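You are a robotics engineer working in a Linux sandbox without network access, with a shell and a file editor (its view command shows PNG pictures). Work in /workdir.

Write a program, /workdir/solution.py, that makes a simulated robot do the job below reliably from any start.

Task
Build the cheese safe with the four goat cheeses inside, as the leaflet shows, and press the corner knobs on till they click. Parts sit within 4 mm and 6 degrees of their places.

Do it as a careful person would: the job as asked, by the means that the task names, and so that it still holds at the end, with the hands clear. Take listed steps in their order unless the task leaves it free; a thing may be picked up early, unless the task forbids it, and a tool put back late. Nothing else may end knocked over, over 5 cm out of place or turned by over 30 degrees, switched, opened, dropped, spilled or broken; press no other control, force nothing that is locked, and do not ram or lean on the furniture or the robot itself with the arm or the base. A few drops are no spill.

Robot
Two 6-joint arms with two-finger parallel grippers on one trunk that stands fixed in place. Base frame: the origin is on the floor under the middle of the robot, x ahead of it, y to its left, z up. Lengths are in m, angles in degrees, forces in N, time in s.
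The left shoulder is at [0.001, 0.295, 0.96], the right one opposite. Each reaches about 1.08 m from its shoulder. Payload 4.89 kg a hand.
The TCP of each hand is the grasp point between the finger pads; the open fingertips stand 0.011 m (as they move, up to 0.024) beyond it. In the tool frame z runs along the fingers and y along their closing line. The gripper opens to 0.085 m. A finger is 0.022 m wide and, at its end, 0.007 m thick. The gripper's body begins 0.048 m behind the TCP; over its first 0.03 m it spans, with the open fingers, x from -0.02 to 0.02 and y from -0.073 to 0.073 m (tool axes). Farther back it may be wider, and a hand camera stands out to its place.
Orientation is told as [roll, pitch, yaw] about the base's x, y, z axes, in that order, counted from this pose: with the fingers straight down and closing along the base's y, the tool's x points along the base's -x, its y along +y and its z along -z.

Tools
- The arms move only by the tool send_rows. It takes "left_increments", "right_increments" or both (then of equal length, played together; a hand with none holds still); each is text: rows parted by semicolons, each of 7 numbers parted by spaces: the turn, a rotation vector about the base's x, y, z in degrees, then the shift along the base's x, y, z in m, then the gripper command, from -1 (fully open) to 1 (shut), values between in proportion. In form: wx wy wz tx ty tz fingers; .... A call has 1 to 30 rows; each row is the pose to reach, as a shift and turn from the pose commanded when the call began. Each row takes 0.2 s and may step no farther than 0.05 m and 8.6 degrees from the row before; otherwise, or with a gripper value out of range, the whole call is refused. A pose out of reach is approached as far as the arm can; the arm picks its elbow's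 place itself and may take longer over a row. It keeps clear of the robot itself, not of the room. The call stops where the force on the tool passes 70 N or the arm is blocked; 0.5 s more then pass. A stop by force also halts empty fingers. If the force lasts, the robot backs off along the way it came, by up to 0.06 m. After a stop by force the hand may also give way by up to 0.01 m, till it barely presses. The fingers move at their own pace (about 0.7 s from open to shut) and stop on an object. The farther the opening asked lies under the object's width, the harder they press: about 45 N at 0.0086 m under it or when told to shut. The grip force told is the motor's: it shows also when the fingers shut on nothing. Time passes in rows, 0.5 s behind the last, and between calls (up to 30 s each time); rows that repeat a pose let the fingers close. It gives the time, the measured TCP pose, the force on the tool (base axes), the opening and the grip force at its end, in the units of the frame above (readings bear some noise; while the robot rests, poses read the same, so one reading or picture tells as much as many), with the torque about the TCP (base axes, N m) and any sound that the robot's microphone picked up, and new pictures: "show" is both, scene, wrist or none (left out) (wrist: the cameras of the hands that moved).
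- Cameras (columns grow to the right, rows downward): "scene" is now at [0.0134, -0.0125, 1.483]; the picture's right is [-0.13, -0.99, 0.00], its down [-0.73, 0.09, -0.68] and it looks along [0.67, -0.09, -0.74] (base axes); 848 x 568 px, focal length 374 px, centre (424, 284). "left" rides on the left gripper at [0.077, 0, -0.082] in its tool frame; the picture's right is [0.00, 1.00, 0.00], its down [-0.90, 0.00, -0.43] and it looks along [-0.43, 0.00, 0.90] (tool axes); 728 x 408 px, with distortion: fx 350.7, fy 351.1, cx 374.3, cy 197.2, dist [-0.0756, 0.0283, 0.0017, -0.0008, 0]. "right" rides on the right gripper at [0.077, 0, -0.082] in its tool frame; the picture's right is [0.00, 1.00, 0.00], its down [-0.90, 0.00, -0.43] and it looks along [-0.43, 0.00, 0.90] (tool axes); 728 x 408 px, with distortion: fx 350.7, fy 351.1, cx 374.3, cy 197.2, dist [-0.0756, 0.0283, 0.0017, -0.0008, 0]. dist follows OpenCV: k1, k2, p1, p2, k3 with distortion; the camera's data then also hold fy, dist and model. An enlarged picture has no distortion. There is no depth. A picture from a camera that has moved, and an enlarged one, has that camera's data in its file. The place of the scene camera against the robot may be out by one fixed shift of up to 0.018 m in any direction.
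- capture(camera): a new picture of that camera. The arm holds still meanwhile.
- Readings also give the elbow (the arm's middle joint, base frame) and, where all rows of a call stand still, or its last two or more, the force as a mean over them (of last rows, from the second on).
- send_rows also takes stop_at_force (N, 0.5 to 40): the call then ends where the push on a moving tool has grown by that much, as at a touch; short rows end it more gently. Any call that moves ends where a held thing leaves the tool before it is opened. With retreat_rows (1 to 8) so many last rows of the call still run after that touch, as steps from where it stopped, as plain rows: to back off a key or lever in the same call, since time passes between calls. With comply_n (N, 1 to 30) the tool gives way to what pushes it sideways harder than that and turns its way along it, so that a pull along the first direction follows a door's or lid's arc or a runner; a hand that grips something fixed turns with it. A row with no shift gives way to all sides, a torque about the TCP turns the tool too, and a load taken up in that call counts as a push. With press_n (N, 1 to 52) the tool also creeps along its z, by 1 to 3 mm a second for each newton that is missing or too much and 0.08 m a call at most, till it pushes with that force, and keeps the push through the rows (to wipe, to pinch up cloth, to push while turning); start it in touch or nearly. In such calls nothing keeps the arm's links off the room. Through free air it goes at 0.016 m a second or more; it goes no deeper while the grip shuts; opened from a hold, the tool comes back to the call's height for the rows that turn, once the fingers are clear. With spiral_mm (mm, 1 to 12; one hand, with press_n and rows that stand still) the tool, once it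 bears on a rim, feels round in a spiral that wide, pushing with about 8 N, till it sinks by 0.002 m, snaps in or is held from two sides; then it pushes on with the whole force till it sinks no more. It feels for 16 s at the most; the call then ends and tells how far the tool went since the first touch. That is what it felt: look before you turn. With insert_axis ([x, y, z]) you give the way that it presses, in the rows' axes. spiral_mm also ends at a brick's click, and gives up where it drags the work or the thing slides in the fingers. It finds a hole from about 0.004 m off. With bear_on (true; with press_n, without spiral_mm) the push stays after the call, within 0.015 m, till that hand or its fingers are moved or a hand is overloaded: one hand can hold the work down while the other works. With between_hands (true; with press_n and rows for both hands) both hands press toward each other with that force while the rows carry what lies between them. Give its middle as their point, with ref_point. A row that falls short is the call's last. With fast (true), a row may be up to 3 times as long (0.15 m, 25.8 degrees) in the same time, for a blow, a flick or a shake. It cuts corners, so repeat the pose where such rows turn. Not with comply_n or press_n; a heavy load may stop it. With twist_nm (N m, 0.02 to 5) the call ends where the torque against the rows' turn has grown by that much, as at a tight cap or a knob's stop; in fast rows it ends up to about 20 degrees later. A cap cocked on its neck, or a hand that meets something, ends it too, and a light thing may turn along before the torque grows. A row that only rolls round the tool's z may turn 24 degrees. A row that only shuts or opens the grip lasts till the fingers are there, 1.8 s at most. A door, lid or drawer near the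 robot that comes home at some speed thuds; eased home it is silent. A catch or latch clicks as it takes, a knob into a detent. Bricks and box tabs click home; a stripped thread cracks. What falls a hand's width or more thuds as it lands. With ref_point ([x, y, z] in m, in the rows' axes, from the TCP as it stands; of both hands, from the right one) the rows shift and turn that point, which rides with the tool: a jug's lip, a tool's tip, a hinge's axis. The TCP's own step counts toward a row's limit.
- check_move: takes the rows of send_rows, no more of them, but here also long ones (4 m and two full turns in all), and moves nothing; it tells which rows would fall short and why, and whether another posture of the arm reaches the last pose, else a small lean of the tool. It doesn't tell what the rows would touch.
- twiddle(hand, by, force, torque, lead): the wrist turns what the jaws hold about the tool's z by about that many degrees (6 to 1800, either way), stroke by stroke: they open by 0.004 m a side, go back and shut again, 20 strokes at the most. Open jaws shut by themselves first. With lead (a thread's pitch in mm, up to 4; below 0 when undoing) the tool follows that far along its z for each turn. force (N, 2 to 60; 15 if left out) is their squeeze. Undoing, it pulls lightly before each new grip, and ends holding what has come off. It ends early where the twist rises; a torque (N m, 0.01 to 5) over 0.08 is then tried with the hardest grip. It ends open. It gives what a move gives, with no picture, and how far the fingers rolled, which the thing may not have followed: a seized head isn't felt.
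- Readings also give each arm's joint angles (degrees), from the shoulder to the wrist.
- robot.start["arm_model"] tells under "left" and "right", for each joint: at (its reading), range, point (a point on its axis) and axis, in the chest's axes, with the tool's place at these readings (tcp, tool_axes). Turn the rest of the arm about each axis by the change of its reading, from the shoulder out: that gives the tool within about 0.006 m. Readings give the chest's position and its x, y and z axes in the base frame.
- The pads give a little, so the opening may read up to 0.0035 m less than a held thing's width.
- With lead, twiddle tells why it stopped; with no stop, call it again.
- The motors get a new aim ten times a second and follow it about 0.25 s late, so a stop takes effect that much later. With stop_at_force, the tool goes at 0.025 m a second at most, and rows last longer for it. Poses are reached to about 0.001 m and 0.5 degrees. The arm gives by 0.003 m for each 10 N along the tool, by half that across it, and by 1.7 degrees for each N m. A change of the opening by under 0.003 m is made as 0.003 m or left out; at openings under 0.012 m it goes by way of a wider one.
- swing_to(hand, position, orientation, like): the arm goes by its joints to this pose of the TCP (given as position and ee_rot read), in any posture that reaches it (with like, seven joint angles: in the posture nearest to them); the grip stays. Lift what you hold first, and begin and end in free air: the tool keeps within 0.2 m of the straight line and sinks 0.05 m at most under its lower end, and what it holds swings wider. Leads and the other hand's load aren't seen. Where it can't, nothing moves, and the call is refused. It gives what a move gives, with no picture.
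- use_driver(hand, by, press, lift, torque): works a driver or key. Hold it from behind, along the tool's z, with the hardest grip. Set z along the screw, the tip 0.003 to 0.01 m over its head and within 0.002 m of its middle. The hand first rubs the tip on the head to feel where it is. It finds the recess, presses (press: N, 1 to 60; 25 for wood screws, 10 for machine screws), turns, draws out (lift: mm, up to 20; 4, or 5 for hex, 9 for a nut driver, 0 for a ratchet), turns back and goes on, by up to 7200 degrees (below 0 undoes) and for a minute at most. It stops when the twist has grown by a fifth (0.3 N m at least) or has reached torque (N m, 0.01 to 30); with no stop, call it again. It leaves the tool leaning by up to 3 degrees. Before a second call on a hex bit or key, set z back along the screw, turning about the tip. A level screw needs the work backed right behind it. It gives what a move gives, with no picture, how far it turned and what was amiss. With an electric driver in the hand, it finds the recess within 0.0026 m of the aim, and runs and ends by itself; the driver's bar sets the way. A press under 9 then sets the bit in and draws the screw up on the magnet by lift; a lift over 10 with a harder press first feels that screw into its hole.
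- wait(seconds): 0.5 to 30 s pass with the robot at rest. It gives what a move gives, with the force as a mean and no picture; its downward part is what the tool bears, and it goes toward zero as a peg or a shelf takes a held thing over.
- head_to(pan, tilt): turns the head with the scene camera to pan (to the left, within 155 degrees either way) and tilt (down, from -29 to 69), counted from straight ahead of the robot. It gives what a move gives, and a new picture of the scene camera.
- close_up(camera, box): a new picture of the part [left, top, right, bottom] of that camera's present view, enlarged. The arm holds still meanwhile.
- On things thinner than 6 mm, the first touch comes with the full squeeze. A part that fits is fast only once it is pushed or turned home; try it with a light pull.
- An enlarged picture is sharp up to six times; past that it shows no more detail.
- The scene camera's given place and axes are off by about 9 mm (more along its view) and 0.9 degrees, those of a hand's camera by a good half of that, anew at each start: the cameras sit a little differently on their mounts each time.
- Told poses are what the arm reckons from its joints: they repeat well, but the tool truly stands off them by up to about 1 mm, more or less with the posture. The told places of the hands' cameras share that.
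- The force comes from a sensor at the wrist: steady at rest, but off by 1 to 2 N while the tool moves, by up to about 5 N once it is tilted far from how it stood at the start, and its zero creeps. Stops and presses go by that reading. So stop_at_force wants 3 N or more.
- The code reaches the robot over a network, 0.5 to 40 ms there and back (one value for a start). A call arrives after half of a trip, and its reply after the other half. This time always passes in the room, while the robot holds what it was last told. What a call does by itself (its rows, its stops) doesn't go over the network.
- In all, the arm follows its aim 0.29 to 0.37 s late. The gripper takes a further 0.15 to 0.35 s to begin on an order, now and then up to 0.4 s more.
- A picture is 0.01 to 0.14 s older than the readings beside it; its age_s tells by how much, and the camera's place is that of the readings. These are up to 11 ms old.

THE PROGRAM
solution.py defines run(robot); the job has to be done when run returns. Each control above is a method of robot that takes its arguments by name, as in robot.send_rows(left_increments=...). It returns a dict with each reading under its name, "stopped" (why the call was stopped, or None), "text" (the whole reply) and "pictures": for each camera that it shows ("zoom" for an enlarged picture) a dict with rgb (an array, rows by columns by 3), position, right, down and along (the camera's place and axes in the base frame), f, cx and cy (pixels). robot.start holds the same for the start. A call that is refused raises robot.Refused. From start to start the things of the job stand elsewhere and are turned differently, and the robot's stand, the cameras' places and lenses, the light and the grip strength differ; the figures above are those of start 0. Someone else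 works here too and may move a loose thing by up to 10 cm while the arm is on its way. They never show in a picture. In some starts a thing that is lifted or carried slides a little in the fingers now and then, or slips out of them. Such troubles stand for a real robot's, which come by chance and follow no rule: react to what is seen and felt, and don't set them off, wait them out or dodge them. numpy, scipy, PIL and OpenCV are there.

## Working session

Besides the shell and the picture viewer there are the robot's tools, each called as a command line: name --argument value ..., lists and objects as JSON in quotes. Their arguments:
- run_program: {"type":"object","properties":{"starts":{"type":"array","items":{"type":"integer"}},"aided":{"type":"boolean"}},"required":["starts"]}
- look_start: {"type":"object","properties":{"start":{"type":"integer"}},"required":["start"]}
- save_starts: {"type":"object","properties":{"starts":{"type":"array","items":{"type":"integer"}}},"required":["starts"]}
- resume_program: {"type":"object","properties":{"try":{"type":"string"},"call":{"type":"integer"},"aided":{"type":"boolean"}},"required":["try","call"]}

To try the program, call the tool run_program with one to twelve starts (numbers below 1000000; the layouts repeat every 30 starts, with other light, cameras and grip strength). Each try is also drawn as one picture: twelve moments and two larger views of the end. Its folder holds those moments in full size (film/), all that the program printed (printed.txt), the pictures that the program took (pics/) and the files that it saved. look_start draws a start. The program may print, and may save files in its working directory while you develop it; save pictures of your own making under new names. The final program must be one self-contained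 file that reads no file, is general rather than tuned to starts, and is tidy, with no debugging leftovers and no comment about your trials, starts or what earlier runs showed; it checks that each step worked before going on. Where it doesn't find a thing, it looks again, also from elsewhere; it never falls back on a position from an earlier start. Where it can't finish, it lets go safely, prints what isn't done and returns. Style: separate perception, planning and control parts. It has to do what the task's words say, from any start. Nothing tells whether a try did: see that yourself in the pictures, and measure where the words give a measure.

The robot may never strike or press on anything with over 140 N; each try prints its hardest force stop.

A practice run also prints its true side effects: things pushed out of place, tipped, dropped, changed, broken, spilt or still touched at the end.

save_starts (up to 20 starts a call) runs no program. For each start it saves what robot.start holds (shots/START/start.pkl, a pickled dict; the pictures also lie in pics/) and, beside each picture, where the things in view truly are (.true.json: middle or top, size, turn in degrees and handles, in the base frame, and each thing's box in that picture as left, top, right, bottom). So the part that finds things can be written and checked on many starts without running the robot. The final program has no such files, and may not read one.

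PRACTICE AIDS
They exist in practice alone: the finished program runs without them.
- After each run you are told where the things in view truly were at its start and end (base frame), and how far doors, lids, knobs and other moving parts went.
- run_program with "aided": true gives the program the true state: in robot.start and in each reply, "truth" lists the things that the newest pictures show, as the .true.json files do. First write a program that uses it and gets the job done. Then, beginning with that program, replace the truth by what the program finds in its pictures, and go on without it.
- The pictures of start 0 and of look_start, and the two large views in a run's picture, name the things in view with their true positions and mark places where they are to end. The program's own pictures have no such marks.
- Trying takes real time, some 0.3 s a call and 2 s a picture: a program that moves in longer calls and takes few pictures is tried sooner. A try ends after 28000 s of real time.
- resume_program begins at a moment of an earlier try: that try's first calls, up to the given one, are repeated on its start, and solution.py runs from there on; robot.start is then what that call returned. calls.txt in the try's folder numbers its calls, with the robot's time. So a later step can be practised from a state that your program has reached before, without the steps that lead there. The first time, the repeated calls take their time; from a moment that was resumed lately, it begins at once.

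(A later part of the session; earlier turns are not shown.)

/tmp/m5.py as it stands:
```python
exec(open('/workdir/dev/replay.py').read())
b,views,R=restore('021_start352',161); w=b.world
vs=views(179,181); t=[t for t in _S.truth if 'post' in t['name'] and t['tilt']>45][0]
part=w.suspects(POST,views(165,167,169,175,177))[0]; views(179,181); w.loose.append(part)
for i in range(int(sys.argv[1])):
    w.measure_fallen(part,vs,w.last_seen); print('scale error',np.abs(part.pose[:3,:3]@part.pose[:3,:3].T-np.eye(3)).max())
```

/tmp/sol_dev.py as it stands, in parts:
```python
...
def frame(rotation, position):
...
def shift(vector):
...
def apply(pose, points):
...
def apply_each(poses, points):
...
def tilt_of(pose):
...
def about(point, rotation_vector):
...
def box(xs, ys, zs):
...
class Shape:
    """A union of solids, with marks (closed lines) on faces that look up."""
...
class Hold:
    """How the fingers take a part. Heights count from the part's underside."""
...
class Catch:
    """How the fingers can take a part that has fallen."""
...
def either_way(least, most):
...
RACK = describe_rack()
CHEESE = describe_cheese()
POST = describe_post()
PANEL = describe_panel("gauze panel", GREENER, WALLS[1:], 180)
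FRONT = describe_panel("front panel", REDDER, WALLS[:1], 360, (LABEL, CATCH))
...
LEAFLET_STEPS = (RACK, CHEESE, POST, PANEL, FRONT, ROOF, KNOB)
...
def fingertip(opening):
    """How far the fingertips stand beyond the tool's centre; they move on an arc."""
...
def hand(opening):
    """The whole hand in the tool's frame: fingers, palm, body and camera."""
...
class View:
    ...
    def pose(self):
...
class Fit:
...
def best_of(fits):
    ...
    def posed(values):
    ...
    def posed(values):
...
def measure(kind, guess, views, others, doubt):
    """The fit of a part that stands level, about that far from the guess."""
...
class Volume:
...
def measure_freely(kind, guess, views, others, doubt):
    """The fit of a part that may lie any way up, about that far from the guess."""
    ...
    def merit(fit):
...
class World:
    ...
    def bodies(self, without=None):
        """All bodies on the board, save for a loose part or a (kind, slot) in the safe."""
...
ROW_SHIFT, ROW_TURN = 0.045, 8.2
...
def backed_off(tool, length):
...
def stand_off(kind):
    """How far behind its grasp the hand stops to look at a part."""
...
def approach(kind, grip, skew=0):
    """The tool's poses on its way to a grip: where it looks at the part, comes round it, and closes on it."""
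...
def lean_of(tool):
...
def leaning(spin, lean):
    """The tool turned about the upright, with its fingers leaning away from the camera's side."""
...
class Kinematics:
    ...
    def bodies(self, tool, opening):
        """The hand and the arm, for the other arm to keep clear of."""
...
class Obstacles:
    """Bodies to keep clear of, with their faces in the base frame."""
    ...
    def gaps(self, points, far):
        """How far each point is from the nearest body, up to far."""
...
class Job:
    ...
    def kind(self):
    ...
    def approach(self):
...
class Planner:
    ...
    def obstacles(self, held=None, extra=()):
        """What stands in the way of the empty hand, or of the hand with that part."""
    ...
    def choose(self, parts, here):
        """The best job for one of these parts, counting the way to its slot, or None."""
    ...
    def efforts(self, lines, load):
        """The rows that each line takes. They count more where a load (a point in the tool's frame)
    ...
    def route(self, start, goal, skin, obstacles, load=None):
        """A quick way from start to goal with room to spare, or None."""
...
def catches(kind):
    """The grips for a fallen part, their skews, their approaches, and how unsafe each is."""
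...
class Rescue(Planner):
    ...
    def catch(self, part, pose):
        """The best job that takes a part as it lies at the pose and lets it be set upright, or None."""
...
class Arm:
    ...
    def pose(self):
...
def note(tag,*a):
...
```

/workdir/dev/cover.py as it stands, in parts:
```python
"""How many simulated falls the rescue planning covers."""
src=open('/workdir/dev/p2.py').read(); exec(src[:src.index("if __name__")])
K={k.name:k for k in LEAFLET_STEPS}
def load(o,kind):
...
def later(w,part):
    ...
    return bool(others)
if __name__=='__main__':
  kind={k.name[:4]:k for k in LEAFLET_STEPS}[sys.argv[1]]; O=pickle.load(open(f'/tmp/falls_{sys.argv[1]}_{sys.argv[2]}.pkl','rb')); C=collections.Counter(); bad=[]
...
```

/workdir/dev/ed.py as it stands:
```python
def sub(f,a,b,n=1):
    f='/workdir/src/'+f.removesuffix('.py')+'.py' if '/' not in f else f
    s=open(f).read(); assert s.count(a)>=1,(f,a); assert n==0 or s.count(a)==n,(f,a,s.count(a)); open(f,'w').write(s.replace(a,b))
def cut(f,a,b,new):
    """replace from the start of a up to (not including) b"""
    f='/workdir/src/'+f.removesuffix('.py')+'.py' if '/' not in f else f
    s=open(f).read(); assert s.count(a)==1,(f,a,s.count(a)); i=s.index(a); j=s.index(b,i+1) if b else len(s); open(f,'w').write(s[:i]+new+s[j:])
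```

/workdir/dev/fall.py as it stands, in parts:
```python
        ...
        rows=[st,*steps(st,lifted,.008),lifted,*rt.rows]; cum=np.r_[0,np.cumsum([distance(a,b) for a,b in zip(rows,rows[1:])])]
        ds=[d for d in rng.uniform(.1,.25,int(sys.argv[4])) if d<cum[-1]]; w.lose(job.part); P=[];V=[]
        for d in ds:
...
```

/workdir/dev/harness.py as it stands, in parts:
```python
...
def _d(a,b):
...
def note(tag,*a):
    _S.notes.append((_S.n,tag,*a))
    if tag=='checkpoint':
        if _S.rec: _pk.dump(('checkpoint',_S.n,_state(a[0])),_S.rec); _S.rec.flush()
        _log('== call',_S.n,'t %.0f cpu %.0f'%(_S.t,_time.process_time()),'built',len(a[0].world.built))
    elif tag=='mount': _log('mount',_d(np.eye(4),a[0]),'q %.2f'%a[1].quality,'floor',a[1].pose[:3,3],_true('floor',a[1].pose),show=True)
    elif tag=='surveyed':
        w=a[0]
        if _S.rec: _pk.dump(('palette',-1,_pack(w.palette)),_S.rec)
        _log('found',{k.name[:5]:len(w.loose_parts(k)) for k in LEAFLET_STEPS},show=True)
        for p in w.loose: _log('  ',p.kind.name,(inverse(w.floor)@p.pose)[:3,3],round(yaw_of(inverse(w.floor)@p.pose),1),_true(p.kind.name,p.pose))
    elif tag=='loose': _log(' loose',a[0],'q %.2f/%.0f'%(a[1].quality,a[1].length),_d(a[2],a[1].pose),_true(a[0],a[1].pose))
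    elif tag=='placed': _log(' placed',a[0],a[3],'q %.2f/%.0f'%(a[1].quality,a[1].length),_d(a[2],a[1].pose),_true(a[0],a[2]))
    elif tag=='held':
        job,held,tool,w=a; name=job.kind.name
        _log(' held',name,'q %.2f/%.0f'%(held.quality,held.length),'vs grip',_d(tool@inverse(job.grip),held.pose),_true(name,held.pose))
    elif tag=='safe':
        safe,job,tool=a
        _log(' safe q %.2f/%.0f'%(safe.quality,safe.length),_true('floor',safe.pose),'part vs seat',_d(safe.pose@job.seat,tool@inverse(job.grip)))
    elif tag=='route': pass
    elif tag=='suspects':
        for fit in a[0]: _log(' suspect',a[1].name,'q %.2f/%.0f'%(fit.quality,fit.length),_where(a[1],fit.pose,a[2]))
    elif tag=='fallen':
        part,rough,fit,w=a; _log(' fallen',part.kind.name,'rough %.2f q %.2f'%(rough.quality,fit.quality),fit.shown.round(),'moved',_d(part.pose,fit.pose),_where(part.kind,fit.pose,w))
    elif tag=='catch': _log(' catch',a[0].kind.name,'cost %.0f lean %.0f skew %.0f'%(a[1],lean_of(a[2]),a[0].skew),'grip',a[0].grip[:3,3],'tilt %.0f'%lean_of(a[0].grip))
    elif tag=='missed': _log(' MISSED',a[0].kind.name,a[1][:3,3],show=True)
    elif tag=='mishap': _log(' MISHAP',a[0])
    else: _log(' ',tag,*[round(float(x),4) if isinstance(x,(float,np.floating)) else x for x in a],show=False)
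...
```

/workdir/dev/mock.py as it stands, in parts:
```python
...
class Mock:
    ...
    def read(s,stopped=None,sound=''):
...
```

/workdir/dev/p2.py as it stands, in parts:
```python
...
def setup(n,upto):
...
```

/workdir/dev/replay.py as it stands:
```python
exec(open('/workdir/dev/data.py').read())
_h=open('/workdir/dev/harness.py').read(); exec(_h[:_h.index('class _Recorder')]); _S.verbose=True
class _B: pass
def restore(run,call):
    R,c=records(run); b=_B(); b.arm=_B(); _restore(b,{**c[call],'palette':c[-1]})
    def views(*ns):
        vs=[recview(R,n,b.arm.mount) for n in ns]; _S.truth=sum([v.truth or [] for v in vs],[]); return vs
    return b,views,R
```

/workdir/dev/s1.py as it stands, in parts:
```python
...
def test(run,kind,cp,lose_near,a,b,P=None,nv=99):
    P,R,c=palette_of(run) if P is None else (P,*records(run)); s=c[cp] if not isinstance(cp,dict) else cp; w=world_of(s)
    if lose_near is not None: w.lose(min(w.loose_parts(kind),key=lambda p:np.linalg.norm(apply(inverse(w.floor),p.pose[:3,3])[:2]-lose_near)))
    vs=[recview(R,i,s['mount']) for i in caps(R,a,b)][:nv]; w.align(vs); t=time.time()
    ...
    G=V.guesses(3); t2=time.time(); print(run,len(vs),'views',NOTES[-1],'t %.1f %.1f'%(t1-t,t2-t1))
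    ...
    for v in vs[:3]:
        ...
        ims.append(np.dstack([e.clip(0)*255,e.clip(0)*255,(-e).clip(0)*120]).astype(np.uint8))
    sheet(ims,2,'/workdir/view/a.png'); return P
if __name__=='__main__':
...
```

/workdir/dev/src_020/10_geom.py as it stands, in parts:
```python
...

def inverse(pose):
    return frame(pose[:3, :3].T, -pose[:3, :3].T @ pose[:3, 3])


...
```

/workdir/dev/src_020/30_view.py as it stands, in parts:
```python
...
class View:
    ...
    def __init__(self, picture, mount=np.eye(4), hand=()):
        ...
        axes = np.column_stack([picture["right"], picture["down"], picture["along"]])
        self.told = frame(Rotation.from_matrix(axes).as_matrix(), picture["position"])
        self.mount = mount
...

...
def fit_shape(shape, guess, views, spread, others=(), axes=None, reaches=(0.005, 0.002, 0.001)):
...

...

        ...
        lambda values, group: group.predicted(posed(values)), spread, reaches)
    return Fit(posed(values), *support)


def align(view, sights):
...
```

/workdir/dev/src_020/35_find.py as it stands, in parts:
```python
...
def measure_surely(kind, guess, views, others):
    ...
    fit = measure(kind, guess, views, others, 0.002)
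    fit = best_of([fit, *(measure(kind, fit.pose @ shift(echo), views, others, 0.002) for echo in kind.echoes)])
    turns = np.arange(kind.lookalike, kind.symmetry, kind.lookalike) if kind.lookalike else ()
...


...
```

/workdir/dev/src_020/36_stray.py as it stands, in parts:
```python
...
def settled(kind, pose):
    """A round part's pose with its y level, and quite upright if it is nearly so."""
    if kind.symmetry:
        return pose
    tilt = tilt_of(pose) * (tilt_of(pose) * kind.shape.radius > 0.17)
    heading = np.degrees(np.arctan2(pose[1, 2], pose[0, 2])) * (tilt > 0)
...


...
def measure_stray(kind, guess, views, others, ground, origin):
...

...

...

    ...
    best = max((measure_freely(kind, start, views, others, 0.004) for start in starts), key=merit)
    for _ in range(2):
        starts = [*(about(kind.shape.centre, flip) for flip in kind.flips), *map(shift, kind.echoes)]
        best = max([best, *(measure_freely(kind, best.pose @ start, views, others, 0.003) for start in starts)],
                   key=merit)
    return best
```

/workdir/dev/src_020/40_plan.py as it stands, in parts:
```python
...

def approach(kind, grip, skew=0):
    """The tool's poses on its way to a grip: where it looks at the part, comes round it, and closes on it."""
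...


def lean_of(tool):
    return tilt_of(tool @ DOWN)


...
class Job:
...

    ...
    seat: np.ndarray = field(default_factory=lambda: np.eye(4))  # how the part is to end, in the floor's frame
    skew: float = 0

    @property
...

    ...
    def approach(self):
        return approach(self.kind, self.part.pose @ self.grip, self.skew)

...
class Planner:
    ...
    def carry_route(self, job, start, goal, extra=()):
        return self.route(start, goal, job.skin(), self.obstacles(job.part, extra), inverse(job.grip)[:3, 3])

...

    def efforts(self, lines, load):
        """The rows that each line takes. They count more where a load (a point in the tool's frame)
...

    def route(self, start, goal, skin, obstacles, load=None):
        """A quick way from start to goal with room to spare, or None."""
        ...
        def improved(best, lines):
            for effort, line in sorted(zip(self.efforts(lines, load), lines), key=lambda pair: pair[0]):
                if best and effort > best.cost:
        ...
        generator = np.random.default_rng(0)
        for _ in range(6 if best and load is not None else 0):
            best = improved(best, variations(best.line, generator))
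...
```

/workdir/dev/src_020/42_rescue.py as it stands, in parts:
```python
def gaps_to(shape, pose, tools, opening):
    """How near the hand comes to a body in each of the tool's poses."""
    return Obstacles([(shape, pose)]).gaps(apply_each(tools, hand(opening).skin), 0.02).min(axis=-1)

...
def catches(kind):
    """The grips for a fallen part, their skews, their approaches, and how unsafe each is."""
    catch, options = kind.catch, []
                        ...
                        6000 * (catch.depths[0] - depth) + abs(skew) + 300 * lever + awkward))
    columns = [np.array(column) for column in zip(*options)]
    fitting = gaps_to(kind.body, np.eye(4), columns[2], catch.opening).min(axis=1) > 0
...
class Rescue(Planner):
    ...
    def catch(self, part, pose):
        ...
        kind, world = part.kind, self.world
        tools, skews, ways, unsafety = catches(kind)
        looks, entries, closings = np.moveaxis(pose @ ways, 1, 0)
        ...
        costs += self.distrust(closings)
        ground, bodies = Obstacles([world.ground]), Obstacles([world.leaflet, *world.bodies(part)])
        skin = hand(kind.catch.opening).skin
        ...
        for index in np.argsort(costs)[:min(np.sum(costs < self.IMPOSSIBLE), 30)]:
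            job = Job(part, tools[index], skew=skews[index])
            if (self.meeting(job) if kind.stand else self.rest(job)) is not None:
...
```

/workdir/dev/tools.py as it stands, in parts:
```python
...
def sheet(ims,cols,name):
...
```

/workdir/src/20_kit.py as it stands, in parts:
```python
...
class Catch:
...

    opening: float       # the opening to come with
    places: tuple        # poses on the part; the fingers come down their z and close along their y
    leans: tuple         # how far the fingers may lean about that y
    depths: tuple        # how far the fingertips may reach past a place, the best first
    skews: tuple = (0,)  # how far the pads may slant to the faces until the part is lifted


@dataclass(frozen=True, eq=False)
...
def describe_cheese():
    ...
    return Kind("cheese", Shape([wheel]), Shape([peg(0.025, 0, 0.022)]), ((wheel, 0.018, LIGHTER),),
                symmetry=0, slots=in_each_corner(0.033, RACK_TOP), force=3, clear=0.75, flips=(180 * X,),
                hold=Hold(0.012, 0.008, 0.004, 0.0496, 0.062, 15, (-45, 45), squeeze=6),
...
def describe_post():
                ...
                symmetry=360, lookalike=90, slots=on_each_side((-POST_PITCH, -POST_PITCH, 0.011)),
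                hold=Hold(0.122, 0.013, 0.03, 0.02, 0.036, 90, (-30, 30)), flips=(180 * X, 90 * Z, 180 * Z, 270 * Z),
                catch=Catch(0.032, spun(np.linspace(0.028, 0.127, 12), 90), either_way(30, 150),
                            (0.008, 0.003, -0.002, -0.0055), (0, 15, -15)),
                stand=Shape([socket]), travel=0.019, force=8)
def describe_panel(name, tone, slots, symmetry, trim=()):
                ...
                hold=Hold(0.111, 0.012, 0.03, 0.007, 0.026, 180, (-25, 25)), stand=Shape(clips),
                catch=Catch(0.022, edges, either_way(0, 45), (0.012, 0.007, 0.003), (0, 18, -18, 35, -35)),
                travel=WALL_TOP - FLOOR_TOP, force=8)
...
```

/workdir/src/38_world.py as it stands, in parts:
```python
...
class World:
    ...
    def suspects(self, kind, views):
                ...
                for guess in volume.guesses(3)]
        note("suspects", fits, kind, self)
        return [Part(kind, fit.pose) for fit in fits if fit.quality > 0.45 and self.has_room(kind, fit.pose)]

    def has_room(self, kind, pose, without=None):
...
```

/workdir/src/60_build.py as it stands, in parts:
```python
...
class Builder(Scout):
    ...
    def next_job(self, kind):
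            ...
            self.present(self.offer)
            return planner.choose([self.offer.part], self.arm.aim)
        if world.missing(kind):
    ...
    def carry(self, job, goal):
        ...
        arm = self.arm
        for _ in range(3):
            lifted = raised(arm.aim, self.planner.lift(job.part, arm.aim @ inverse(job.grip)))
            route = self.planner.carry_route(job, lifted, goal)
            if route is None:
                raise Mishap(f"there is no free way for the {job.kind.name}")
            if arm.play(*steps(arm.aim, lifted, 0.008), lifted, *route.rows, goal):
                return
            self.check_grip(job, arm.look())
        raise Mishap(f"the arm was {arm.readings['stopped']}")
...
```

```bash
cd /workdir; export OMP_NUM_THREADS=1 OPENBLAS_NUM_THREADS=1; python - <<'E'
exec(open('/workdir/dev/ed.py').read())
sub('10_geom','''def inverse(pose):''','''def rigid(pose):
    """The pose without the rounding errors that repeated products would blow up."""
    return frame(Rotation.from_matrix(pose[:3, :3]).as_matrix(), pose[:3, 3])


def inverse(pose):''')
sub('30_view','''    return Fit(posed(values), *support)

''','''    return Fit(rigid(posed(values)), *support)

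''')
sub('30_view','''        self.told = frame(Rotation.from_matrix(axes).as_matrix(), picture["position"])''','''        self.told = rigid(frame(axes, picture["position"]))''')
sub('35_find','''    fit = best_of([fit, *(measure(kind, fit.pose @ shift(echo), views, others, 0.002) for echo in kind.echoes)])''','''    echoes = [fit.pose @ shift(echo) for echo in kind.echoes if not echo[2]]
    fit = best_of([fit, *(measure(kind, echo, views, others, 0.002) for echo in echoes)])''')
sub('20_kit','''                hold=Hold(0.122, 0.013, 0.03, 0.02, 0.036, 90, (-30, 30)), flips=(180 * X, 90 * Z, 180 * Z, 270 * Z),
''','''                echoes=tuple(step * 0.01 * Z for step in (-2, -1, 1, 2)), flips=(180 * X, 90 * Z, 180 * Z, 270 * Z),
                hold=Hold(0.122, 0.013, 0.03, 0.02, 0.036, 90, (-30, 30)),
''')
sub('36_stray','''    for _ in range(2):
        starts = [*(about(kind.shape.centre, flip) for flip in kind.flips), *map(shift, kind.echoes)]
        best = max([best, *(measure_freely(kind, best.pose @ start, views, others, 0.003) for start in starts)],
                   key=merit)
    return best''','''    for _ in range(3):
        starts = [*(about(kind.shape.centre, flip) for flip in kind.flips), *map(shift, kind.echoes)]
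        rival = max((measure_freely(kind, best.pose @ start, views, others, 0.003) for start in starts),
                    key=merit, default=best)
        if merit(rival) <= merit(best):
            break
        best = rival
    return best''')
sub('38_world','''        note("suspects", fits, kind, self)
''','''        note("suspects", fits, kind, self)
        fits.sort(key=lambda fit: -fit.quality)
''')
sub('60_build','''            return planner.choose([self.offer.part], self.arm.aim)''','''            part = self.offer.part
            return planner.choose([part], self.arm.aim) or planner.catch(part, part.pose)''')
sub('42_rescue','''Obstacles([world.ground]), Obstacles([world.leaflet, *world.bodies(part)])''','''Obstacles([world.ground]), Obstacles([world.leaflet, *world.bodies(part), *world.helper])''')
E
sed -i 's/part=w.suspects(POST,views(165,167,169,175,177))\[0\]/part=w.suspects(POST,views(165,167,169))[0]/' /tmp/m5.py; python /tmp/m5.py 2 | cut -c1-200; head -40 /tmp/cover_post.txt | cut -c1-120
```

```text
  guesses post [0.5304 0.5051 0.4293]
 suspect post q 0.39/1443 uvh [0.0813 0.0875 0.0438] tilt 100 yaw -97 err [ 13.8 -14.4   3.9] true tilt 90
 suspect post q 0.91/1929 uvh [0.0615 0.0874 0.0401] tilt 90 yaw -147 err [-0.3 -0.5  0.2] true tilt 90
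 suspect post q 0.40/2238 uvh [0.0427 0.0775 0.0547] tilt 80 yaw 96 err [-20.6   5.8  14.8] true tilt 90
 fallen post rough 0.91 q 0.91 [789. 816.] moved (0.7 -0.2 -0.1 mm; 0.0 -0.1 0.2) uvh [0.0616 0.0871 0.0407] tilt 90 yaw -168 err [-0.4 -0.8  0.8] true tilt 90
scale error 4.4853010194856324e-14
 fallen post rough 0.91 q 0.91 [786. 816.] moved (-0.0 -0.0 -0.0 mm; 0.0 0.0 0.0) uvh [0.0616 0.0871 0.0407] tilt 90 yaw -174 err [-0.4 -0.8  0.8] true tilt 90
scale error 4.0456527017340704e-13
2 21 OFF slot 0 from [ 0.024 -0.061  0.085] to [ 0.006 -0.219 -0.143] tilt 113 t 0.0
3 21 OFF slot 0 from [ 0.094 -0.051  0.088] to [-0.102 -0.214 -0.143] tilt 75 t 0.0
7 21 OFF slot 0 from [ 0.028 -0.06   0.085] to [-0.001 -0.221 -0.138] tilt 4 t 0.0
9 21 NONE slot 2 from [0.096 0.072 0.046] to [ 0.005  0.22  -0.002] tilt 90 t 0.3
16 21 OFF slot 1 from [ 0.083 -0.074  0.043] to [-0.016 -0.216 -0.141] tilt 80 t 0.0
26 16 OFF slot 0 from [ 0.04  -0.025  0.115] to [ 0.059 -0.219 -0.143] tilt 100 t 0.0
44 16 OFF slot 1 from [ 0.083 -0.057  0.048] to [ 0.063 -0.222 -0.144] tilt 140 t 0.0
46 16 OFF slot 1 from [ 0.079 -0.066  0.045] to [ 0.079 -0.229 -0.143] tilt 96 t 0.0
47 16 OFF slot 1 from [ 0.086 -0.049  0.05 ] to [ 0.131 -0.199 -0.145] tilt 127 t 0.0
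54 7 OFF slot 0 from [ 0.036 -0.026  0.114] to [ 0.015 -0.244 -0.144] tilt 108 t 0.0
56 7 OFF slot 0 from [ 0.06  -0.016  0.119] to [-0.107 -0.229 -0.142] tilt 95 t 0.0
57 7 OFF slot 0 from [ 0.025 -0.03   0.111] to [ 0.029 -0.205 -0.144] tilt 119 t 0.0
60 7 NONE slot 2 from [0.082 0.074 0.044] to [-0.01   0.218 -0.002] tilt 90 t 0.3
73 7 OFF slot 1 from [ 0.125 -0.042  0.052] to [ 0.076 -0.22  -0.144] tilt 96 t 0.0
75 7 OFF slot 1 from [ 0.088 -0.067  0.045] to [ 0.035 -0.223 -0.138] tilt 9 t 0.0
76 7 OFF slot 1 from [ 0.084 -0.069  0.044] to [ 0.028 -0.224 -0.142] tilt 92 t 0.0
80 1 NONE slot 0 from [ 0.028 -0.029  0.112] to [-0.114 -0.005  0.01 ] tilt 90 t 0.6
81 1 OFF slot 0 from [ 0.088 -0.004  0.1  ] to [ 0.002 -0.209 -0.142] tilt 94 t 0.0
104 3 OFF slot 0 from [ 0.056 -0.018  0.118] to [ 0.076 -0.206 -0.144] tilt 121 t 0.0
105 3 OFF slot 0 from [-0.003 -0.042  0.106] to [-0.059 -0.23  -0.144] tilt 108 t 0.0
106 3 OFF slot 0 from [ 0.062 -0.016  0.119] to [-0.026 -0.242 -0.143] tilt 87 t 0.0
129 3 OFF slot 1 from [ 0.092 -0.07   0.045] to [-0.023 -0.225 -0.142] tilt 66 t 0.0
130 3 NONE slot 1 from [ 0.186 -0.041  0.062] to [0.114 0.018 0.01 ] tilt 90 t 0.2
138 28 OFF slot 0 from [ 0.03  -0.028  0.112] to [-0.011 -0.2   -0.145] tilt 126 t 0.0
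145 28 NONE slot 2 from [0.104 0.069 0.05 ] to [ 0.018  0.198 -0.002] tilt 90 t 0.2
158 28 OFF slot 1 from [ 0.084 -0.073  0.044] to [-0.013 -0.216 -0.142] tilt 77 t 0.0
159 28 OFF slot 1 from [ 0.089 -0.071  0.044] to [-0.015 -0.219 -0.139] tilt 40 t 0.0
161 28 OFF slot 1 from [ 0.175 -0.044  0.06 ] to [ 0.152 -0.21  -0.144] tilt 115 t 0.0
162 28 OFF slot 1 from [ 0.121 -0.062  0.05 ] to [-0.029 -0.205 -0.141] tilt 56 t 0.0
170 15 OFF slot 0 from [ 0.058 -0.017  0.118] to [-0.045 -0.237 -0.142] tilt 84 t 0.0
173 15 NONE slot 2 from [0.121 0.05  0.055] to [ 0.111 -0.017  0.01 ] tilt 90 t 0.5
187 15 OFF slot 1 from [ 0.123 -0.06   0.05 ] to [ 0.108 -0.265 -0.143] tilt 77 t 0.0
189 15 OFF slot 1 from [ 0.126 -0.06   0.051] to [ 0.135 -0.22  -0.14 ] tilt 44 t 0.0
193 11 OFF slot 0 from [ 0.069 -0.013  0.12 ] to [-0.106 -0.217 -0.139] tilt 66 t 0.0
213 11 OFF slot 1 from [ 0.085 -0.069  0.044] to [ 0.029 -0.219 -0.143] tilt 91 t 0.0
{'catch': 176, 'OFF': 29, 'NONE': 6, 'usual': 5} 9 60 80 130 145 173Traceback (most recent call last):
  File "<stdin>", line 8, in <module>
  File "<string>", line 3, in sub
AssertionError: ('/workdir/src/30_view.py', '    return Fit(posed(values), *support)\n\n', 2)
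```

```bash
cd /workdir; export OMP_NUM_THREADS=1 OPENBLAS_NUM_THREADS=1; python - <<'E'
exec(open('/workdir/dev/ed.py').read())
sub('30_view','''    return Fit(posed(values), *support)

''','''    return Fit(rigid(posed(values)), *support)

''',2)
sub('30_view','''        self.told = frame(Rotation.from_matrix(axes).as_matrix(), picture["position"])''','''        self.told = rigid(frame(axes, picture["position"]))''')
sub('35_find','''    fit = best_of([fit, *(measure(kind, fit.pose @ shift(echo), views, others, 0.002) for echo in kind.echoes)])''','''    echoes = [fit.pose @ shift(echo) for echo in kind.echoes if not echo[2]]
    fit = best_of([fit, *(measure(kind, echo, views, others, 0.002) for echo in echoes)])''')
sub('20_kit','''                hold=Hold(0.122, 0.013, 0.03, 0.02, 0.036, 90, (-30, 30)), flips=(180 * X, 90 * Z, 180 * Z, 270 * Z),
''','''                echoes=tuple(step * 0.01 * Z for step in (-2, -1, 1, 2)), flips=(180 * X, 90 * Z, 180 * Z, 270 * Z),
                hold=Hold(0.122, 0.013, 0.03, 0.02, 0.036, 90, (-30, 30)),
''')
sub('36_stray','''    for _ in range(2):
        starts = [*(about(kind.shape.centre, flip) for flip in kind.flips), *map(shift, kind.echoes)]
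        best = max([best, *(measure_freely(kind, best.pose @ start, views, others, 0.003) for start in starts)],
                   key=merit)
    return best''','''    for _ in range(3):
        starts = [*(about(kind.shape.centre, flip) for flip in kind.flips), *map(shift, kind.echoes)]
        rival = max((measure_freely(kind, best.pose @ start, views, others, 0.003) for start in starts),
                    key=merit, default=best)
        if merit(rival) <= merit(best):
            break
        best = rival
    return best''')
sub('38_world','''        note("suspects", fits, kind, self)
''','''        note("suspects", fits, kind, self)
        fits.sort(key=lambda fit: -fit.quality)
''')
sub('60_build','''            return planner.choose([self.offer.part], self.arm.aim)''','''            part = self.offer.part
            return planner.choose([part], self.arm.aim) or planner.catch(part, part.pose)''')
sub('42_rescue','''Obstacles([world.ground]), Obstacles([world.leaflet, *world.bodies(part)])''','''Obstacles([world.ground]), Obstacles([world.leaflet, *world.bodies(part), *world.helper])''')
E
python /tmp/m5.py 2 | cut -c1-160; cat > /tmp/m6.py <<'E'
src=open('/workdir/dev/cover.py').read(); exec(src[:src.rindex("if __name__")])
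for k in sys.argv[2:]:
    O=pickle.load(open(f'/tmp/falls_{k}_{sys.argv[1]}.pkl','rb')); Fs={}
    for o in O:
        if o['n'] not in Fs: Fs[o['n']]=setup(o['n'],RACK)[0].floor
    A=np.array([[*apply(inverse(Fs[o['n']]),o['start'][:3,3]),o['end'][2,3]<.7,o['slot']] for o in O]); print(k,'off',A[:,3].mean().round(3),len(A),'by slot',[(int(A[A[:,4]==s,3].sum()),int((A[:,4]==s).sum())) for s in range(4)])
    for lo in np.arange(-.13,.1,.025):
        m=(A[:,1]>=lo)&(A[:,1]<lo+.025)
        if m.any(): print('   v %.3f n %d off %.2f h %.2f'%(lo+.0125,m.sum(),A[m,3].mean(),A[m,2].mean()))
E
python /tmp/m6.py 1 post gauz chee
```

```text
  guesses post [0.5304 0.5051 0.4293]
 suspect post q 0.45/2190 uvh [0.0625 0.0829 0.048 ] tilt 85 yaw -89 err [-2.8 -4.4  8.1] true tilt 90
 suspect post q 0.91/1929 uvh [0.0615 0.0874 0.0401] tilt 90 yaw -147 err [-0.3 -0.5  0.2] true tilt 90
 suspect post q 0.43/2199 uvh [0.0619 0.0825 0.0517] tilt 83 yaw 97 err [-3.5 -4.3 11.8] true tilt 90
 fallen post rough 0.91 q 0.91 [789. 816.] moved (0.7 -0.2 -0.1 mm; 0.0 -0.1 0.2) uvh [0.0616 0.0871 0.0407] tilt 90 yaw -168 err [-0.4 -0.8  0.8] true tilt 90
scale error 4.440892098500626e-16
 fallen post rough 0.91 q 0.91 [786. 816.] moved (-0.0 -0.0 -0.0 mm; 0.0 0.0 0.0) uvh [0.0616 0.0871 0.0407] tilt 90 yaw -174 err [-0.4 -0.8  0.8] true tilt 90
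scale error 5.551115123125783e-16
post off 0.134 216 by slot [(14, 64), (15, 53), (0, 35), (0, 64)]
   v -0.068 n 30 off 0.47 h 0.05
   v -0.043 n 43 off 0.14 h 0.08
   v -0.018 n 30 off 0.27 h 0.11
   v 0.007 n 38 off 0.03 h 0.09
   v 0.032 n 33 off 0.00 h 0.08
   v 0.057 n 31 off 0.00 h 0.06
   v 0.082 n 11 off 0.00 h 0.04
gauz off 0.042 120 by slot [(4, 40), (1, 40), (0, 40), (0, 0)]
   v -0.093 n 41 off 0.10 h 0.12
   v -0.068 n 25 off 0.00 h 0.13
   v -0.043 n 35 off 0.03 h 0.14
   v -0.018 n 15 off 0.00 h 0.13
   v 0.007 n 4 off 0.00 h 0.14
chee off 0.07 186 by slot [(0, 48), (6, 42), (4, 48), (3, 48)]
   v -0.118 n 36 off 0.06 h 0.04
   v -0.093 n 117 off 0.07 h 0.10
   v -0.068 n 25 off 0.12 h 0.10
   v -0.043 n 8 off 0.00 h 0.07
```

```bash
cd /workdir; export OMP_NUM_THREADS=1 OPENBLAS_NUM_THREADS=1; python - <<'E'
exec(open('/workdir/dev/ed.py').read())
sub('40_plan','''self.obstacles(job.part, extra), inverse(job.grip)[:3, 3])''','''self.obstacles(job.part, extra), job)''')
cut('40_plan','''    def efforts(self, lines, load):''','''    def route(self''','''    def efforts(self, lines, job):
        """The rows that each line takes. They count more where a job's part is high up, or near the table's edge."""
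        legs = np.diff(lines, axis=1)
        rows = np.ceil(np.maximum(np.linalg.norm(legs[..., :3], axis=2) / ROW_SHIFT,
                                  np.linalg.norm(legs[..., 3:], axis=2) / ROW_TURN) - 0.01)
        rows += 0.7 * (rows > 0)
        if job:
            board, poses = self.world.board, self.kinematics.poses(lines.reshape(-1, 6)) @ inverse(job.grip)
            _, across, height = apply(inverse(board.pose), poses[:, :3, 3]).reshape(len(lines), -1, 3).T
            nearness = 1 - (across - board.ys[0]) / (0.1 + 0.4 * job.kind.height)
            risks = (15 * height + (5 + 100 * job.kind.height) * nearness.clip(0)).T
            rows *= 1 + (risks[:, 1:] + risks[:, :-1]) / 2
        return rows.sum(axis=1)

''')
sub('40_plan','def route(self, start, goal, skin, obstacles, load=None):','def route(self, start, goal, skin, obstacles, job=None):')
sub('40_plan','self.efforts(lines, load)','self.efforts(lines, job)')
sub('40_plan','6 if best and load is not None else 0','6 if best and job else 0')
E
sed -i 's/        ds=\[d for d/        print("  slot",job.slot,"len %.2f rows %d cost %.0f"%(cum[-1],len(rt.rows),rt.cost),np.array([apply(inverse(w.floor),(p@inverse(job.grip))[:3,3]) for p in pl.kinematics.poses(rt.line)]).round(2).tolist()) if len(out)<60 else 0\n        ds=[d for d/' dev/fall.py; time python dev/fall.py post 2 6 8 | cut -c1-200; python /tmp/m6.py 2 post
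```

```text
  slot 0 len 0.44 rows 14 cost 56 [[0.14, 0.03, 0.03], [0.11, 0.01, 0.07], [-0.0, 0.04, 0.13], [-0.1, 0.02, 0.08], [-0.1, 0.02, 0.08], [-0.08, -0.07, 0.04]]
  slot 2 len 0.17 rows 24 cost 54 [[0.14, -0.03, 0.03], [0.14, -0.03, 0.03], [0.12, 0.04, 0.05], [0.12, 0.04, 0.05], [0.07, 0.07, 0.04], [0.07, 0.07, 0.04]]
  slot 3 len 0.38 rows 14 cost 48 [[0.2, -0.03, 0.03], [0.05, 0.03, 0.11], [-0.03, 0.09, 0.09], [-0.03, 0.09, 0.09], [-0.08, 0.08, 0.04], [-0.08, 0.08, 0.04]]
  slot 1 len 0.22 rows 16 cost 50 [[0.2, 0.03, 0.03], [0.2, 0.03, 0.03], [0.13, 0.02, 0.06], [0.13, 0.02, 0.06], [0.07, -0.07, 0.04], [0.07, -0.07, 0.04]]
15 25 3
  slot 0 len 0.44 rows 14 cost 56 [[0.14, 0.02, 0.03], [0.11, 0.01, 0.07], [-0.0, 0.04, 0.13], [-0.11, 0.02, 0.08], [-0.11, 0.02, 0.08], [-0.08, -0.08, 0.04]]
  slot 2 len 0.17 rows 24 cost 52 [[0.15, -0.03, 0.03], [0.13, 0.03, 0.06], [0.13, 0.03, 0.06], [0.13, 0.03, 0.06], [0.12, 0.06, 0.05], [0.08, 0.07, 0.04]]
  slot 1 len 0.24 rows 14 cost 49 [[0.2, 0.02, 0.03], [0.14, 0.03, 0.05], [0.14, 0.03, 0.05], [0.14, 0.03, 0.05], [0.12, 0.03, 0.06], [0.08, -0.08, 0.04]]
  slot 3 len 0.42 rows 13 cost 49 [[0.2, -0.03, 0.03], [0.1, 0.01, 0.08], [0.1, 0.01, 0.08], [0.03, 0.03, 0.11], [-0.09, 0.08, 0.11], [-0.08, 0.08, 0.04]]
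24 54 3
  slot 0 len 0.41 rows 11 cost 56 [[0.14, 0.03, 0.03], [0.12, 0.03, 0.06], [0.0, 0.05, 0.12], [0.0, 0.05, 0.12], [-0.1, 0.01, 0.07], [-0.08, -0.07, 0.04]]
7 84 3
26 112 3
12 137 7
16 163 9
post off 0.055 163 by slot [(0, 48), (9, 41), (0, 26), (0, 48)]
   v -0.068 n 9 off 0.67 h 0.04
   v -0.043 n 9 off 0.22 h 0.05
   v -0.018 n 10 off 0.10 h 0.06
   v 0.007 n 34 off 0.00 h 0.08
   v 0.032 n 72 off 0.00 h 0.10
   v 0.057 n 26 off 0.00 h 0.06
   v 0.082 n 3 off 0.00 h 0.04
real	2m11.291s
user	2m10.249s
sys	0m0.859s
```

```bash
cd /workdir; export OMP_NUM_THREADS=1 OPENBLAS_NUM_THREADS=1; cat > dev/draw.py <<'E'
src=open('/workdir/dev/cover.py').read(); exec(src[:src.rindex("if __name__")])
def draw(w,part,title,extra=()):
    im=np.full((330,290,3),255,np.uint8); c=apply(inverse(w.floor),part.middle); s=800
    board=(Shape([box(w.board.xs,w.board.ys,(-.012,0))]),w.floor)
    for (sh,p),col in [(board,(200,200,200)),*[(b,(90,90,90)) for b in w.bodies(part)],((part.kind.body,part.pose),(0,0,255)),*[(b,(255,0,0)) for b in extra]]:
        for so in sh.solids:
            for e in so.edges:
                if so.radius<.04 and len(so.edges)>30 and abs(e[0,2]-e[1,2])>1e-6 and col==(90,90,90): continue
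                P=apply(inverse(w.floor)@p,e[:2])
                cv2.line(im[:200],*[(int(145+s*(q[0]-c[0])),int(100-s*(q[1]-c[1]))) for q in P],col,1)
                if abs(P[:,1].mean()-c[1])<.12: cv2.line(im[200:],*[(int(145+s*(q[0]-c[0])),int(120-s*.7*q[2])) for q in P],col,1)
    cv2.putText(im,title,(2,12),0,.4,(0,120,0)); cv2.rectangle(im,(0,0),(289,329),(0,0,0)); return im
if __name__=='__main__':
    ims=[]
    for a in sys.argv[1:]:
        k,seed,ids=a.split(':'); kind={q.name[:4]:q for q in LEAFLET_STEPS}[k]; O=pickle.load(open(f'/tmp/falls_{k}_{seed}.pkl','rb'))
        for i in map(int,ids.split(',')):
            w,pl,part=load(O[i],kind); later(w,part); ims.append(draw(w,part,f'{k} {i} n{O[i]["n"]} tilt {tilt_of(part.pose):.0f} '+str(apply(inverse(w.floor),part.middle).round(2))))
    sheet(ims,5,'/workdir/view/a.png')
E
python dev/draw.py post:1:9,80,130,173 gauz:1:11,15,33,39,44,46,105,111 fron:1:9,27,42,49,50 knob:1:128 chee:1:6,14; grep NONE /tmp/cover_chee.txt | cut -c1-100 | awk '{print $1,$(NF-6),$(NF-5),$(NF-4),$(NF-2)}' | tr '\n' ';'
```

```text
6 [-0.068 -0.123 0.011] 180;14 0.128 -0.108 0.011] 180;32 0.151 -0.077 0.011] 180;38 0.129 -0.075 0.011] 180;45 0.043 -0.161 0.003] 152;52 0.165 -0.074 0.011] 180;69 0.107 -0.119 0.011] 180;78 -0.169 0. ] 168;80 0.141 -0.123 0.011] 180;99 0.066 -0.122 0.011] 180;100 0.14 -0.075 0.011] 180;101 0.175 -0.102 0.011] 180;102 0.121 -0.095 0.011] 180;103 0.176 -0.108 0.011] 180;114 0.168 -0.112 0.011] 180;146 0.145 -0.128 0.011] 180;163 0.12 -0.127 0.011] 180;164 0.124 -0.083 0.011] 180;170 0.14 -0.129 0.011] 180;{'usual': 102 103 114 163;
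```

View /workdir/view/a.png

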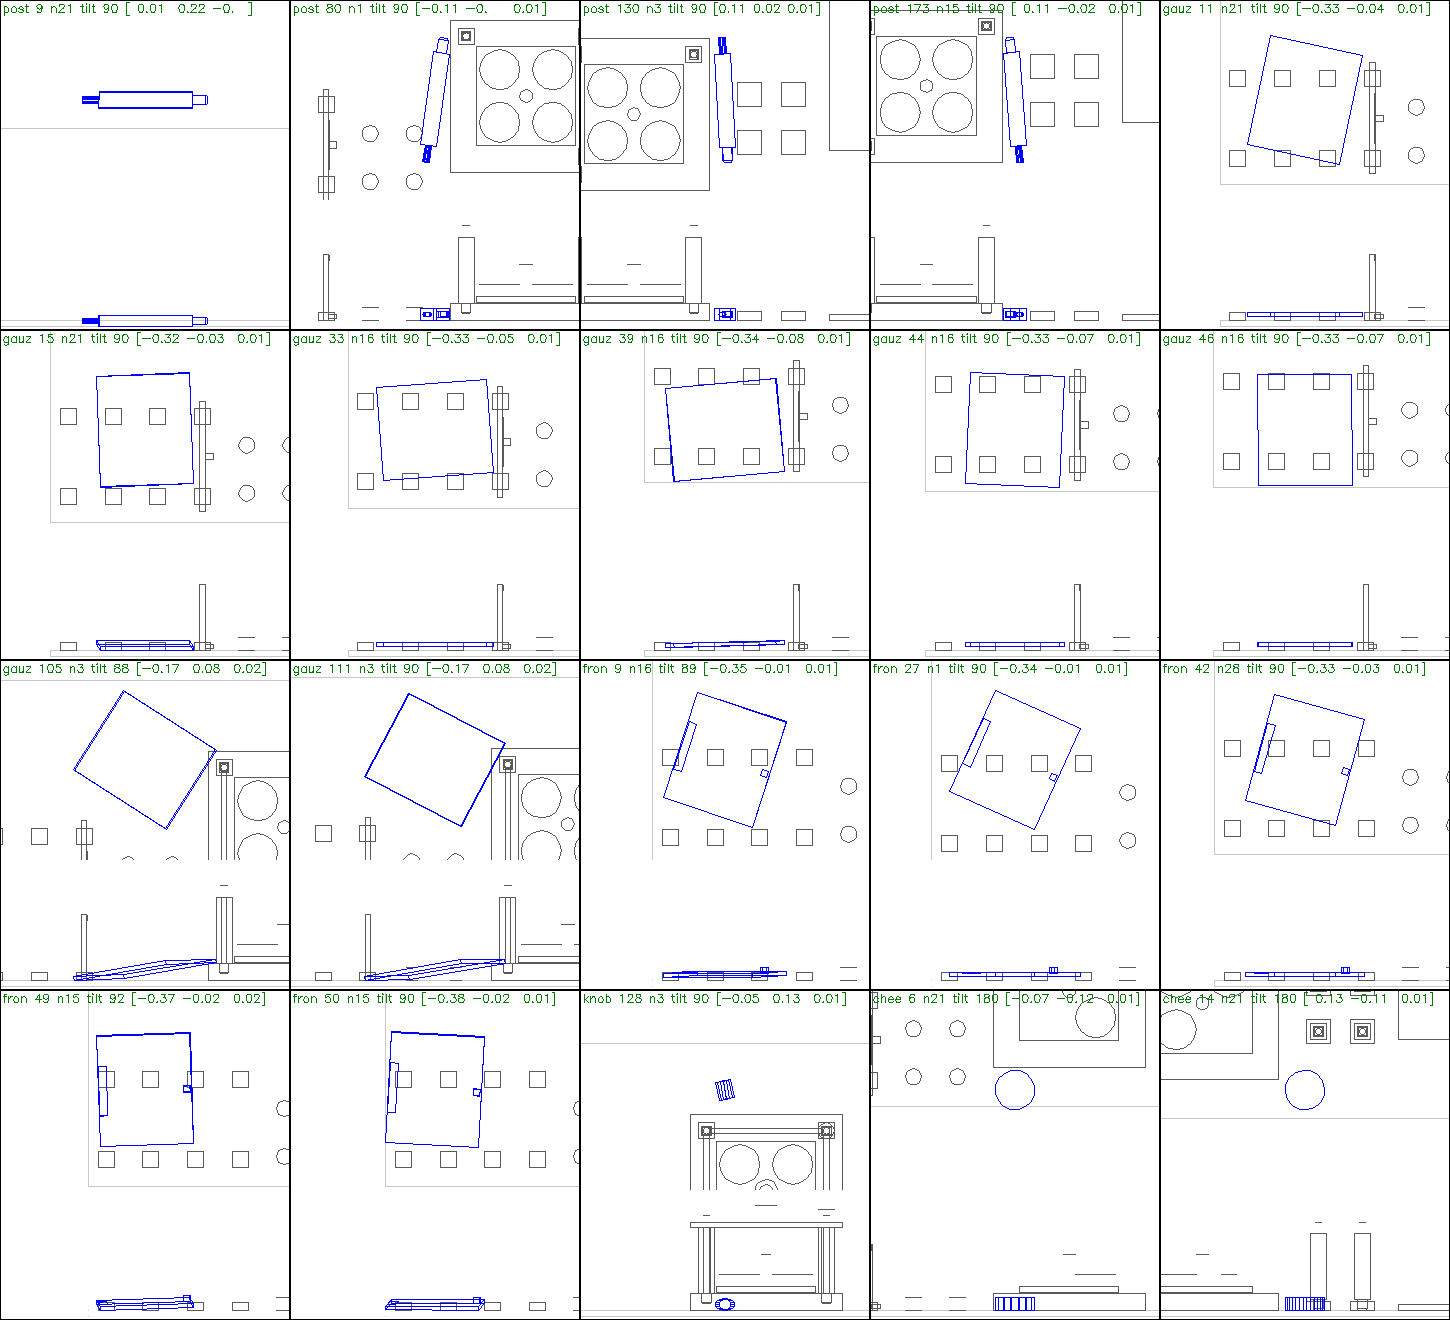

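```bash
cd /workdir; export OMP_NUM_THREADS=1 OPENBLAS_NUM_THREADS=1; grep -n "skew" src/*.py dev/harness.py | cut -c1-150; python - <<'E'
exec(open('/workdir/dev/ed.py').read())
sub('20_kit','''    opening: float       # the opening to come with
    places: tuple        # poses on the part; the fingers come down their z and close along their y
    leans: tuple         # how far the fingers may lean about that y
    depths: tuple        # how far the fingertips may reach past a place, the best first
    skews: tuple = (0,)  # how far the pads may slant to the faces until the part is lifted
''','''    opening: float         # the opening to come with
    places: tuple          # poses on the part; the fingers come down their z and close along their y
    leans: tuple           # how far the fingers may lean about that y
    depths: tuple          # how far the fingertips may reach past a place, the best first
    skews: tuple = (0,)    # how far the pads may slant to the faces until the part is lifted
    offsets: tuple = (0,)  # how far the part may lie off their middle until they close
''')
sub('20_kit','''(0.008, 0.003, -0.002, -0.0055), (0, 15, -15)),''','''(0.008, 0.003, -0.002, -0.0055), (0, 15, -15), (0, 0.004, -0.004)),''')
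sub('20_kit','''                catch=Catch(0.022, edges, either_way(0, 45), (0.012, 0.007, 0.003), (0, 18, -18, 35, -35)),''','''                catch=Catch(0.022, edges, either_way(0, 45), (0.012, 0.007, 0.003, 0), (0, 18, -18, 32, -32),
                            (0, 0.004, -0.004)),''')
cut('40_plan','def approach(kind, grip, skew=0):','def lean_of','''def approach(kind, grip, slant):
    """The tool's poses on its way to a grip: where it looks at the part, comes round it, and closes on it."""
    entry = backed_off(grip, 0.016) @ slant
    return backed_off(entry, stand_off(kind) - 0.016), entry, grip @ slant


''')
sub('40_plan','''    skew: float = 0
''','''    slant: np.ndarray = field(default_factory=lambda: np.eye(4))  # how the tool is off the grip until it closes
''')
sub('40_plan','self.grip, self.skew)','self.grip, self.slant)')
cut('42_rescue','''    """The grips for a fallen part, their skews''','''    columns = [np''','''    """The grips for a fallen part, their slants, their approaches, and how unsafe each is."""
    catch, tip, options = kind.catch, fingertip(kind.hold.width), []
    slants = [(about(tip * Z, skew * X) @ shift(offset * Y), abs(skew) + 8000 * abs(offset))
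              for skew in catch.skews for offset in catch.offsets]
    for place, lean, depth in itertools.product(catch.places, catch.leans, catch.depths):
        grip = backed_off(place @ leaning(0, lean), tip - depth)
        lever = np.linalg.norm(place[:3, 3] - kind.shape.centre)
        unsafety = 6000 * (catch.depths[0] - depth) + 300 * lever + (0 if kind.stand else 2 * max(abs(lean) - 60, 0))
        options += [(grip, slant, approach(kind, grip, slant), unsafety + risk) for slant, risk in slants]
''')
sub('42_rescue','tools, skews, ways, unsafety','tools, slants, ways, unsafety')
sub('42_rescue','skew=skews[index]','slant=slants[index]')
sub('42_rescue','''    return Obstacles([(shape, pose)]).gaps(apply_each(tools, hand(opening).skin), 0.02).min(axis=-1)''','''    body, skin = Obstacles([(shape, pose)]), hand(opening).skin
    return np.concatenate([body.gaps(apply_each(some, skin), 0.02).min(axis=-1)
                           for some in np.array_split(tools, len(tools) // 1000 + 1)])''')
sub('36_stray','''    """A round part's pose with its y level, and quite upright if it is nearly so."""
    if kind.symmetry:
        return pose
''','''    """A round part's pose with its y level, and quite upright if it is nearly so. A cheese may lie on either face."""
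    if kind.symmetry:
        return pose
    if kind is CHEESE and tilt_of(pose) > 90:
        pose = pose @ about(kind.shape.centre, 180 * X)
''')
sub('20_kit',', clear=0.75, flips=(180 * X,),',', clear=0.75,')
sub('/workdir/dev/harness.py',"'cost %.0f lean %.0f skew %.0f'%(a[1],lean_of(a[2]),a[0].skew)","'cost %.0f lean %.0f slant %s'%(a[1],lean_of(a[2]),_d(np.eye(4),a[0].slant))")
E
python -c "
exec(open('/workdir/dev/lib.py').read()); import time
for k in (POST,PANEL,FRONT): t=time.time(); print(len(catches(k)[0]),len(hand(.02).skin),time.time()-t)"
python dev/cover.py post 1 9 60 80 130 145 173 | cut -c1-100; python dev/cover.py gauz 1 11 15 33 39 44 46 105 111 | cut -c1-100; python dev/cover.py fron 1 9 27 42 49 50 | cut -c1-100
```

```text
src/20_kit.py:23:    skews: tuple = (0,)  # how far the pads may slant to the faces until the part is lifted
src/40_plan.py:18:def approach(kind, grip, skew=0):
src/40_plan.py:20:    slant = about(fingertip(kind.hold.width) * Z, skew * X) if skew else np.eye(4)
src/40_plan.py:142:    skew: float = 0
src/40_plan.py:153:        return approach(self.kind, self.part.pose @ self.grip, self.skew)
src/42_rescue.py:10:    """The grips for a fallen part, their skews, their approaches, and how unsafe each is."""
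src/42_rescue.py:12:    for place, lean, depth, skew in itertools.product(catch.places, catch.leans, catch.depths, catch.skews):
src/42_rescue.py:16:        options.append((grip, skew, approach(kind, grip, skew),
src/42_rescue.py:17:                        6000 * (catch.depths[0] - depth) + abs(skew) + 300 * lever + awkward))
src/42_rescue.py:87:        tools, skews, ways, unsafety = catches(kind)
src/42_rescue.py:99:            job = Job(part, tools[index], skew=skews[index])
src/42_rescue.py:220:        askew = (angles + yaw_of(inverse(board.pose) @ part.pose) + 45) % 90 - 45
src/42_rescue.py:221:        goals = np.argwhere((np.abs(overhangs - 0.027) < 0.005) & (np.abs(askew) <= 3.75) & (lengths < self.IMPOSSIBLE))
src/50_arm.py:56:        """Whether the fingers press on the job's part; they may lie askew on one that has fallen."""
dev/harness.py:65:    elif tag=='catch': _log(' catch',a[0].kind.name,'cost %.0f lean %.0f skew %.0f'%(a[1],lean_of(a[2]),a[0].skew),'grip',a[0].grip[
23240 847 4.426458358764648
12000 847 1.7269766330718994
11512 847 2.3119399547576904
9 21 NONE slot 2 from [0.096 0.072 0.046] to [ 0.005  0.22  -0.002] tilt 90 t 5.0
145 28 NONE slot 2 from [0.104 0.069 0.05 ] to [ 0.018  0.198 -0.002] tilt 90 t 0.3
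{'NONE': 2, 'catch': 4} 9 145
11 21 NONE slot 2 from [-0.32  -0.052  0.101] to [-0.334 -0.038  0.009] tilt 90 t 4.7
15 21 NONE slot 2 from [-0.287 -0.044  0.144] to [-0.322 -0.028  0.009] tilt 90 t 2.7
33 16 NONE slot 1 from [-0.275 -0.036  0.127] to [-0.331 -0.046  0.009] tilt 90 t 2.8
39 16 NONE slot 1 from [-0.284 -0.039  0.125] to [-0.339 -0.078  0.01 ] tilt 90 t 2.6
44 16 NONE slot 0 from [-0.287 -0.088  0.136] to [-0.328 -0.067  0.009] tilt 90 t 1.3
46 16 NONE slot 0 from [-0.293 -0.088  0.134] to [-0.326 -0.072  0.009] tilt 90 t 1.4
105 3 NONE slot 1 from [-0.228 -0.004  0.141] to [-0.174  0.084  0.019] tilt 88 t 0.6
111 3 NONE slot 1 from [-0.227 -0.004  0.141] to [-0.166  0.08   0.018] tilt 90 t 0.7
{'NONE': 8} 11 15 33 39 44 46 105 111
9 16 NONE slot 0 from [-0.309 -0.026  0.08 ] to [-0.35  -0.014  0.015] tilt 89 t 2.7
27 1 NONE slot 0 from [-0.303 -0.025  0.083] to [-0.336 -0.006  0.014] tilt 90 t 0.1
42 28 NONE slot 0 from [-0.283 -0.03   0.094] to [-0.327 -0.025  0.014] tilt 90 t 0.1
49 15 NONE slot 0 from [-0.325 -0.022  0.071] to [-0.369 -0.024  0.016] tilt 92 t 0.1
50 15 NONE slot 0 from [-0.339 -0.019  0.063] to [-0.378 -0.024  0.014] tilt 90 t 0.1
{'NONE': 5} 9 27 42 49 50
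```

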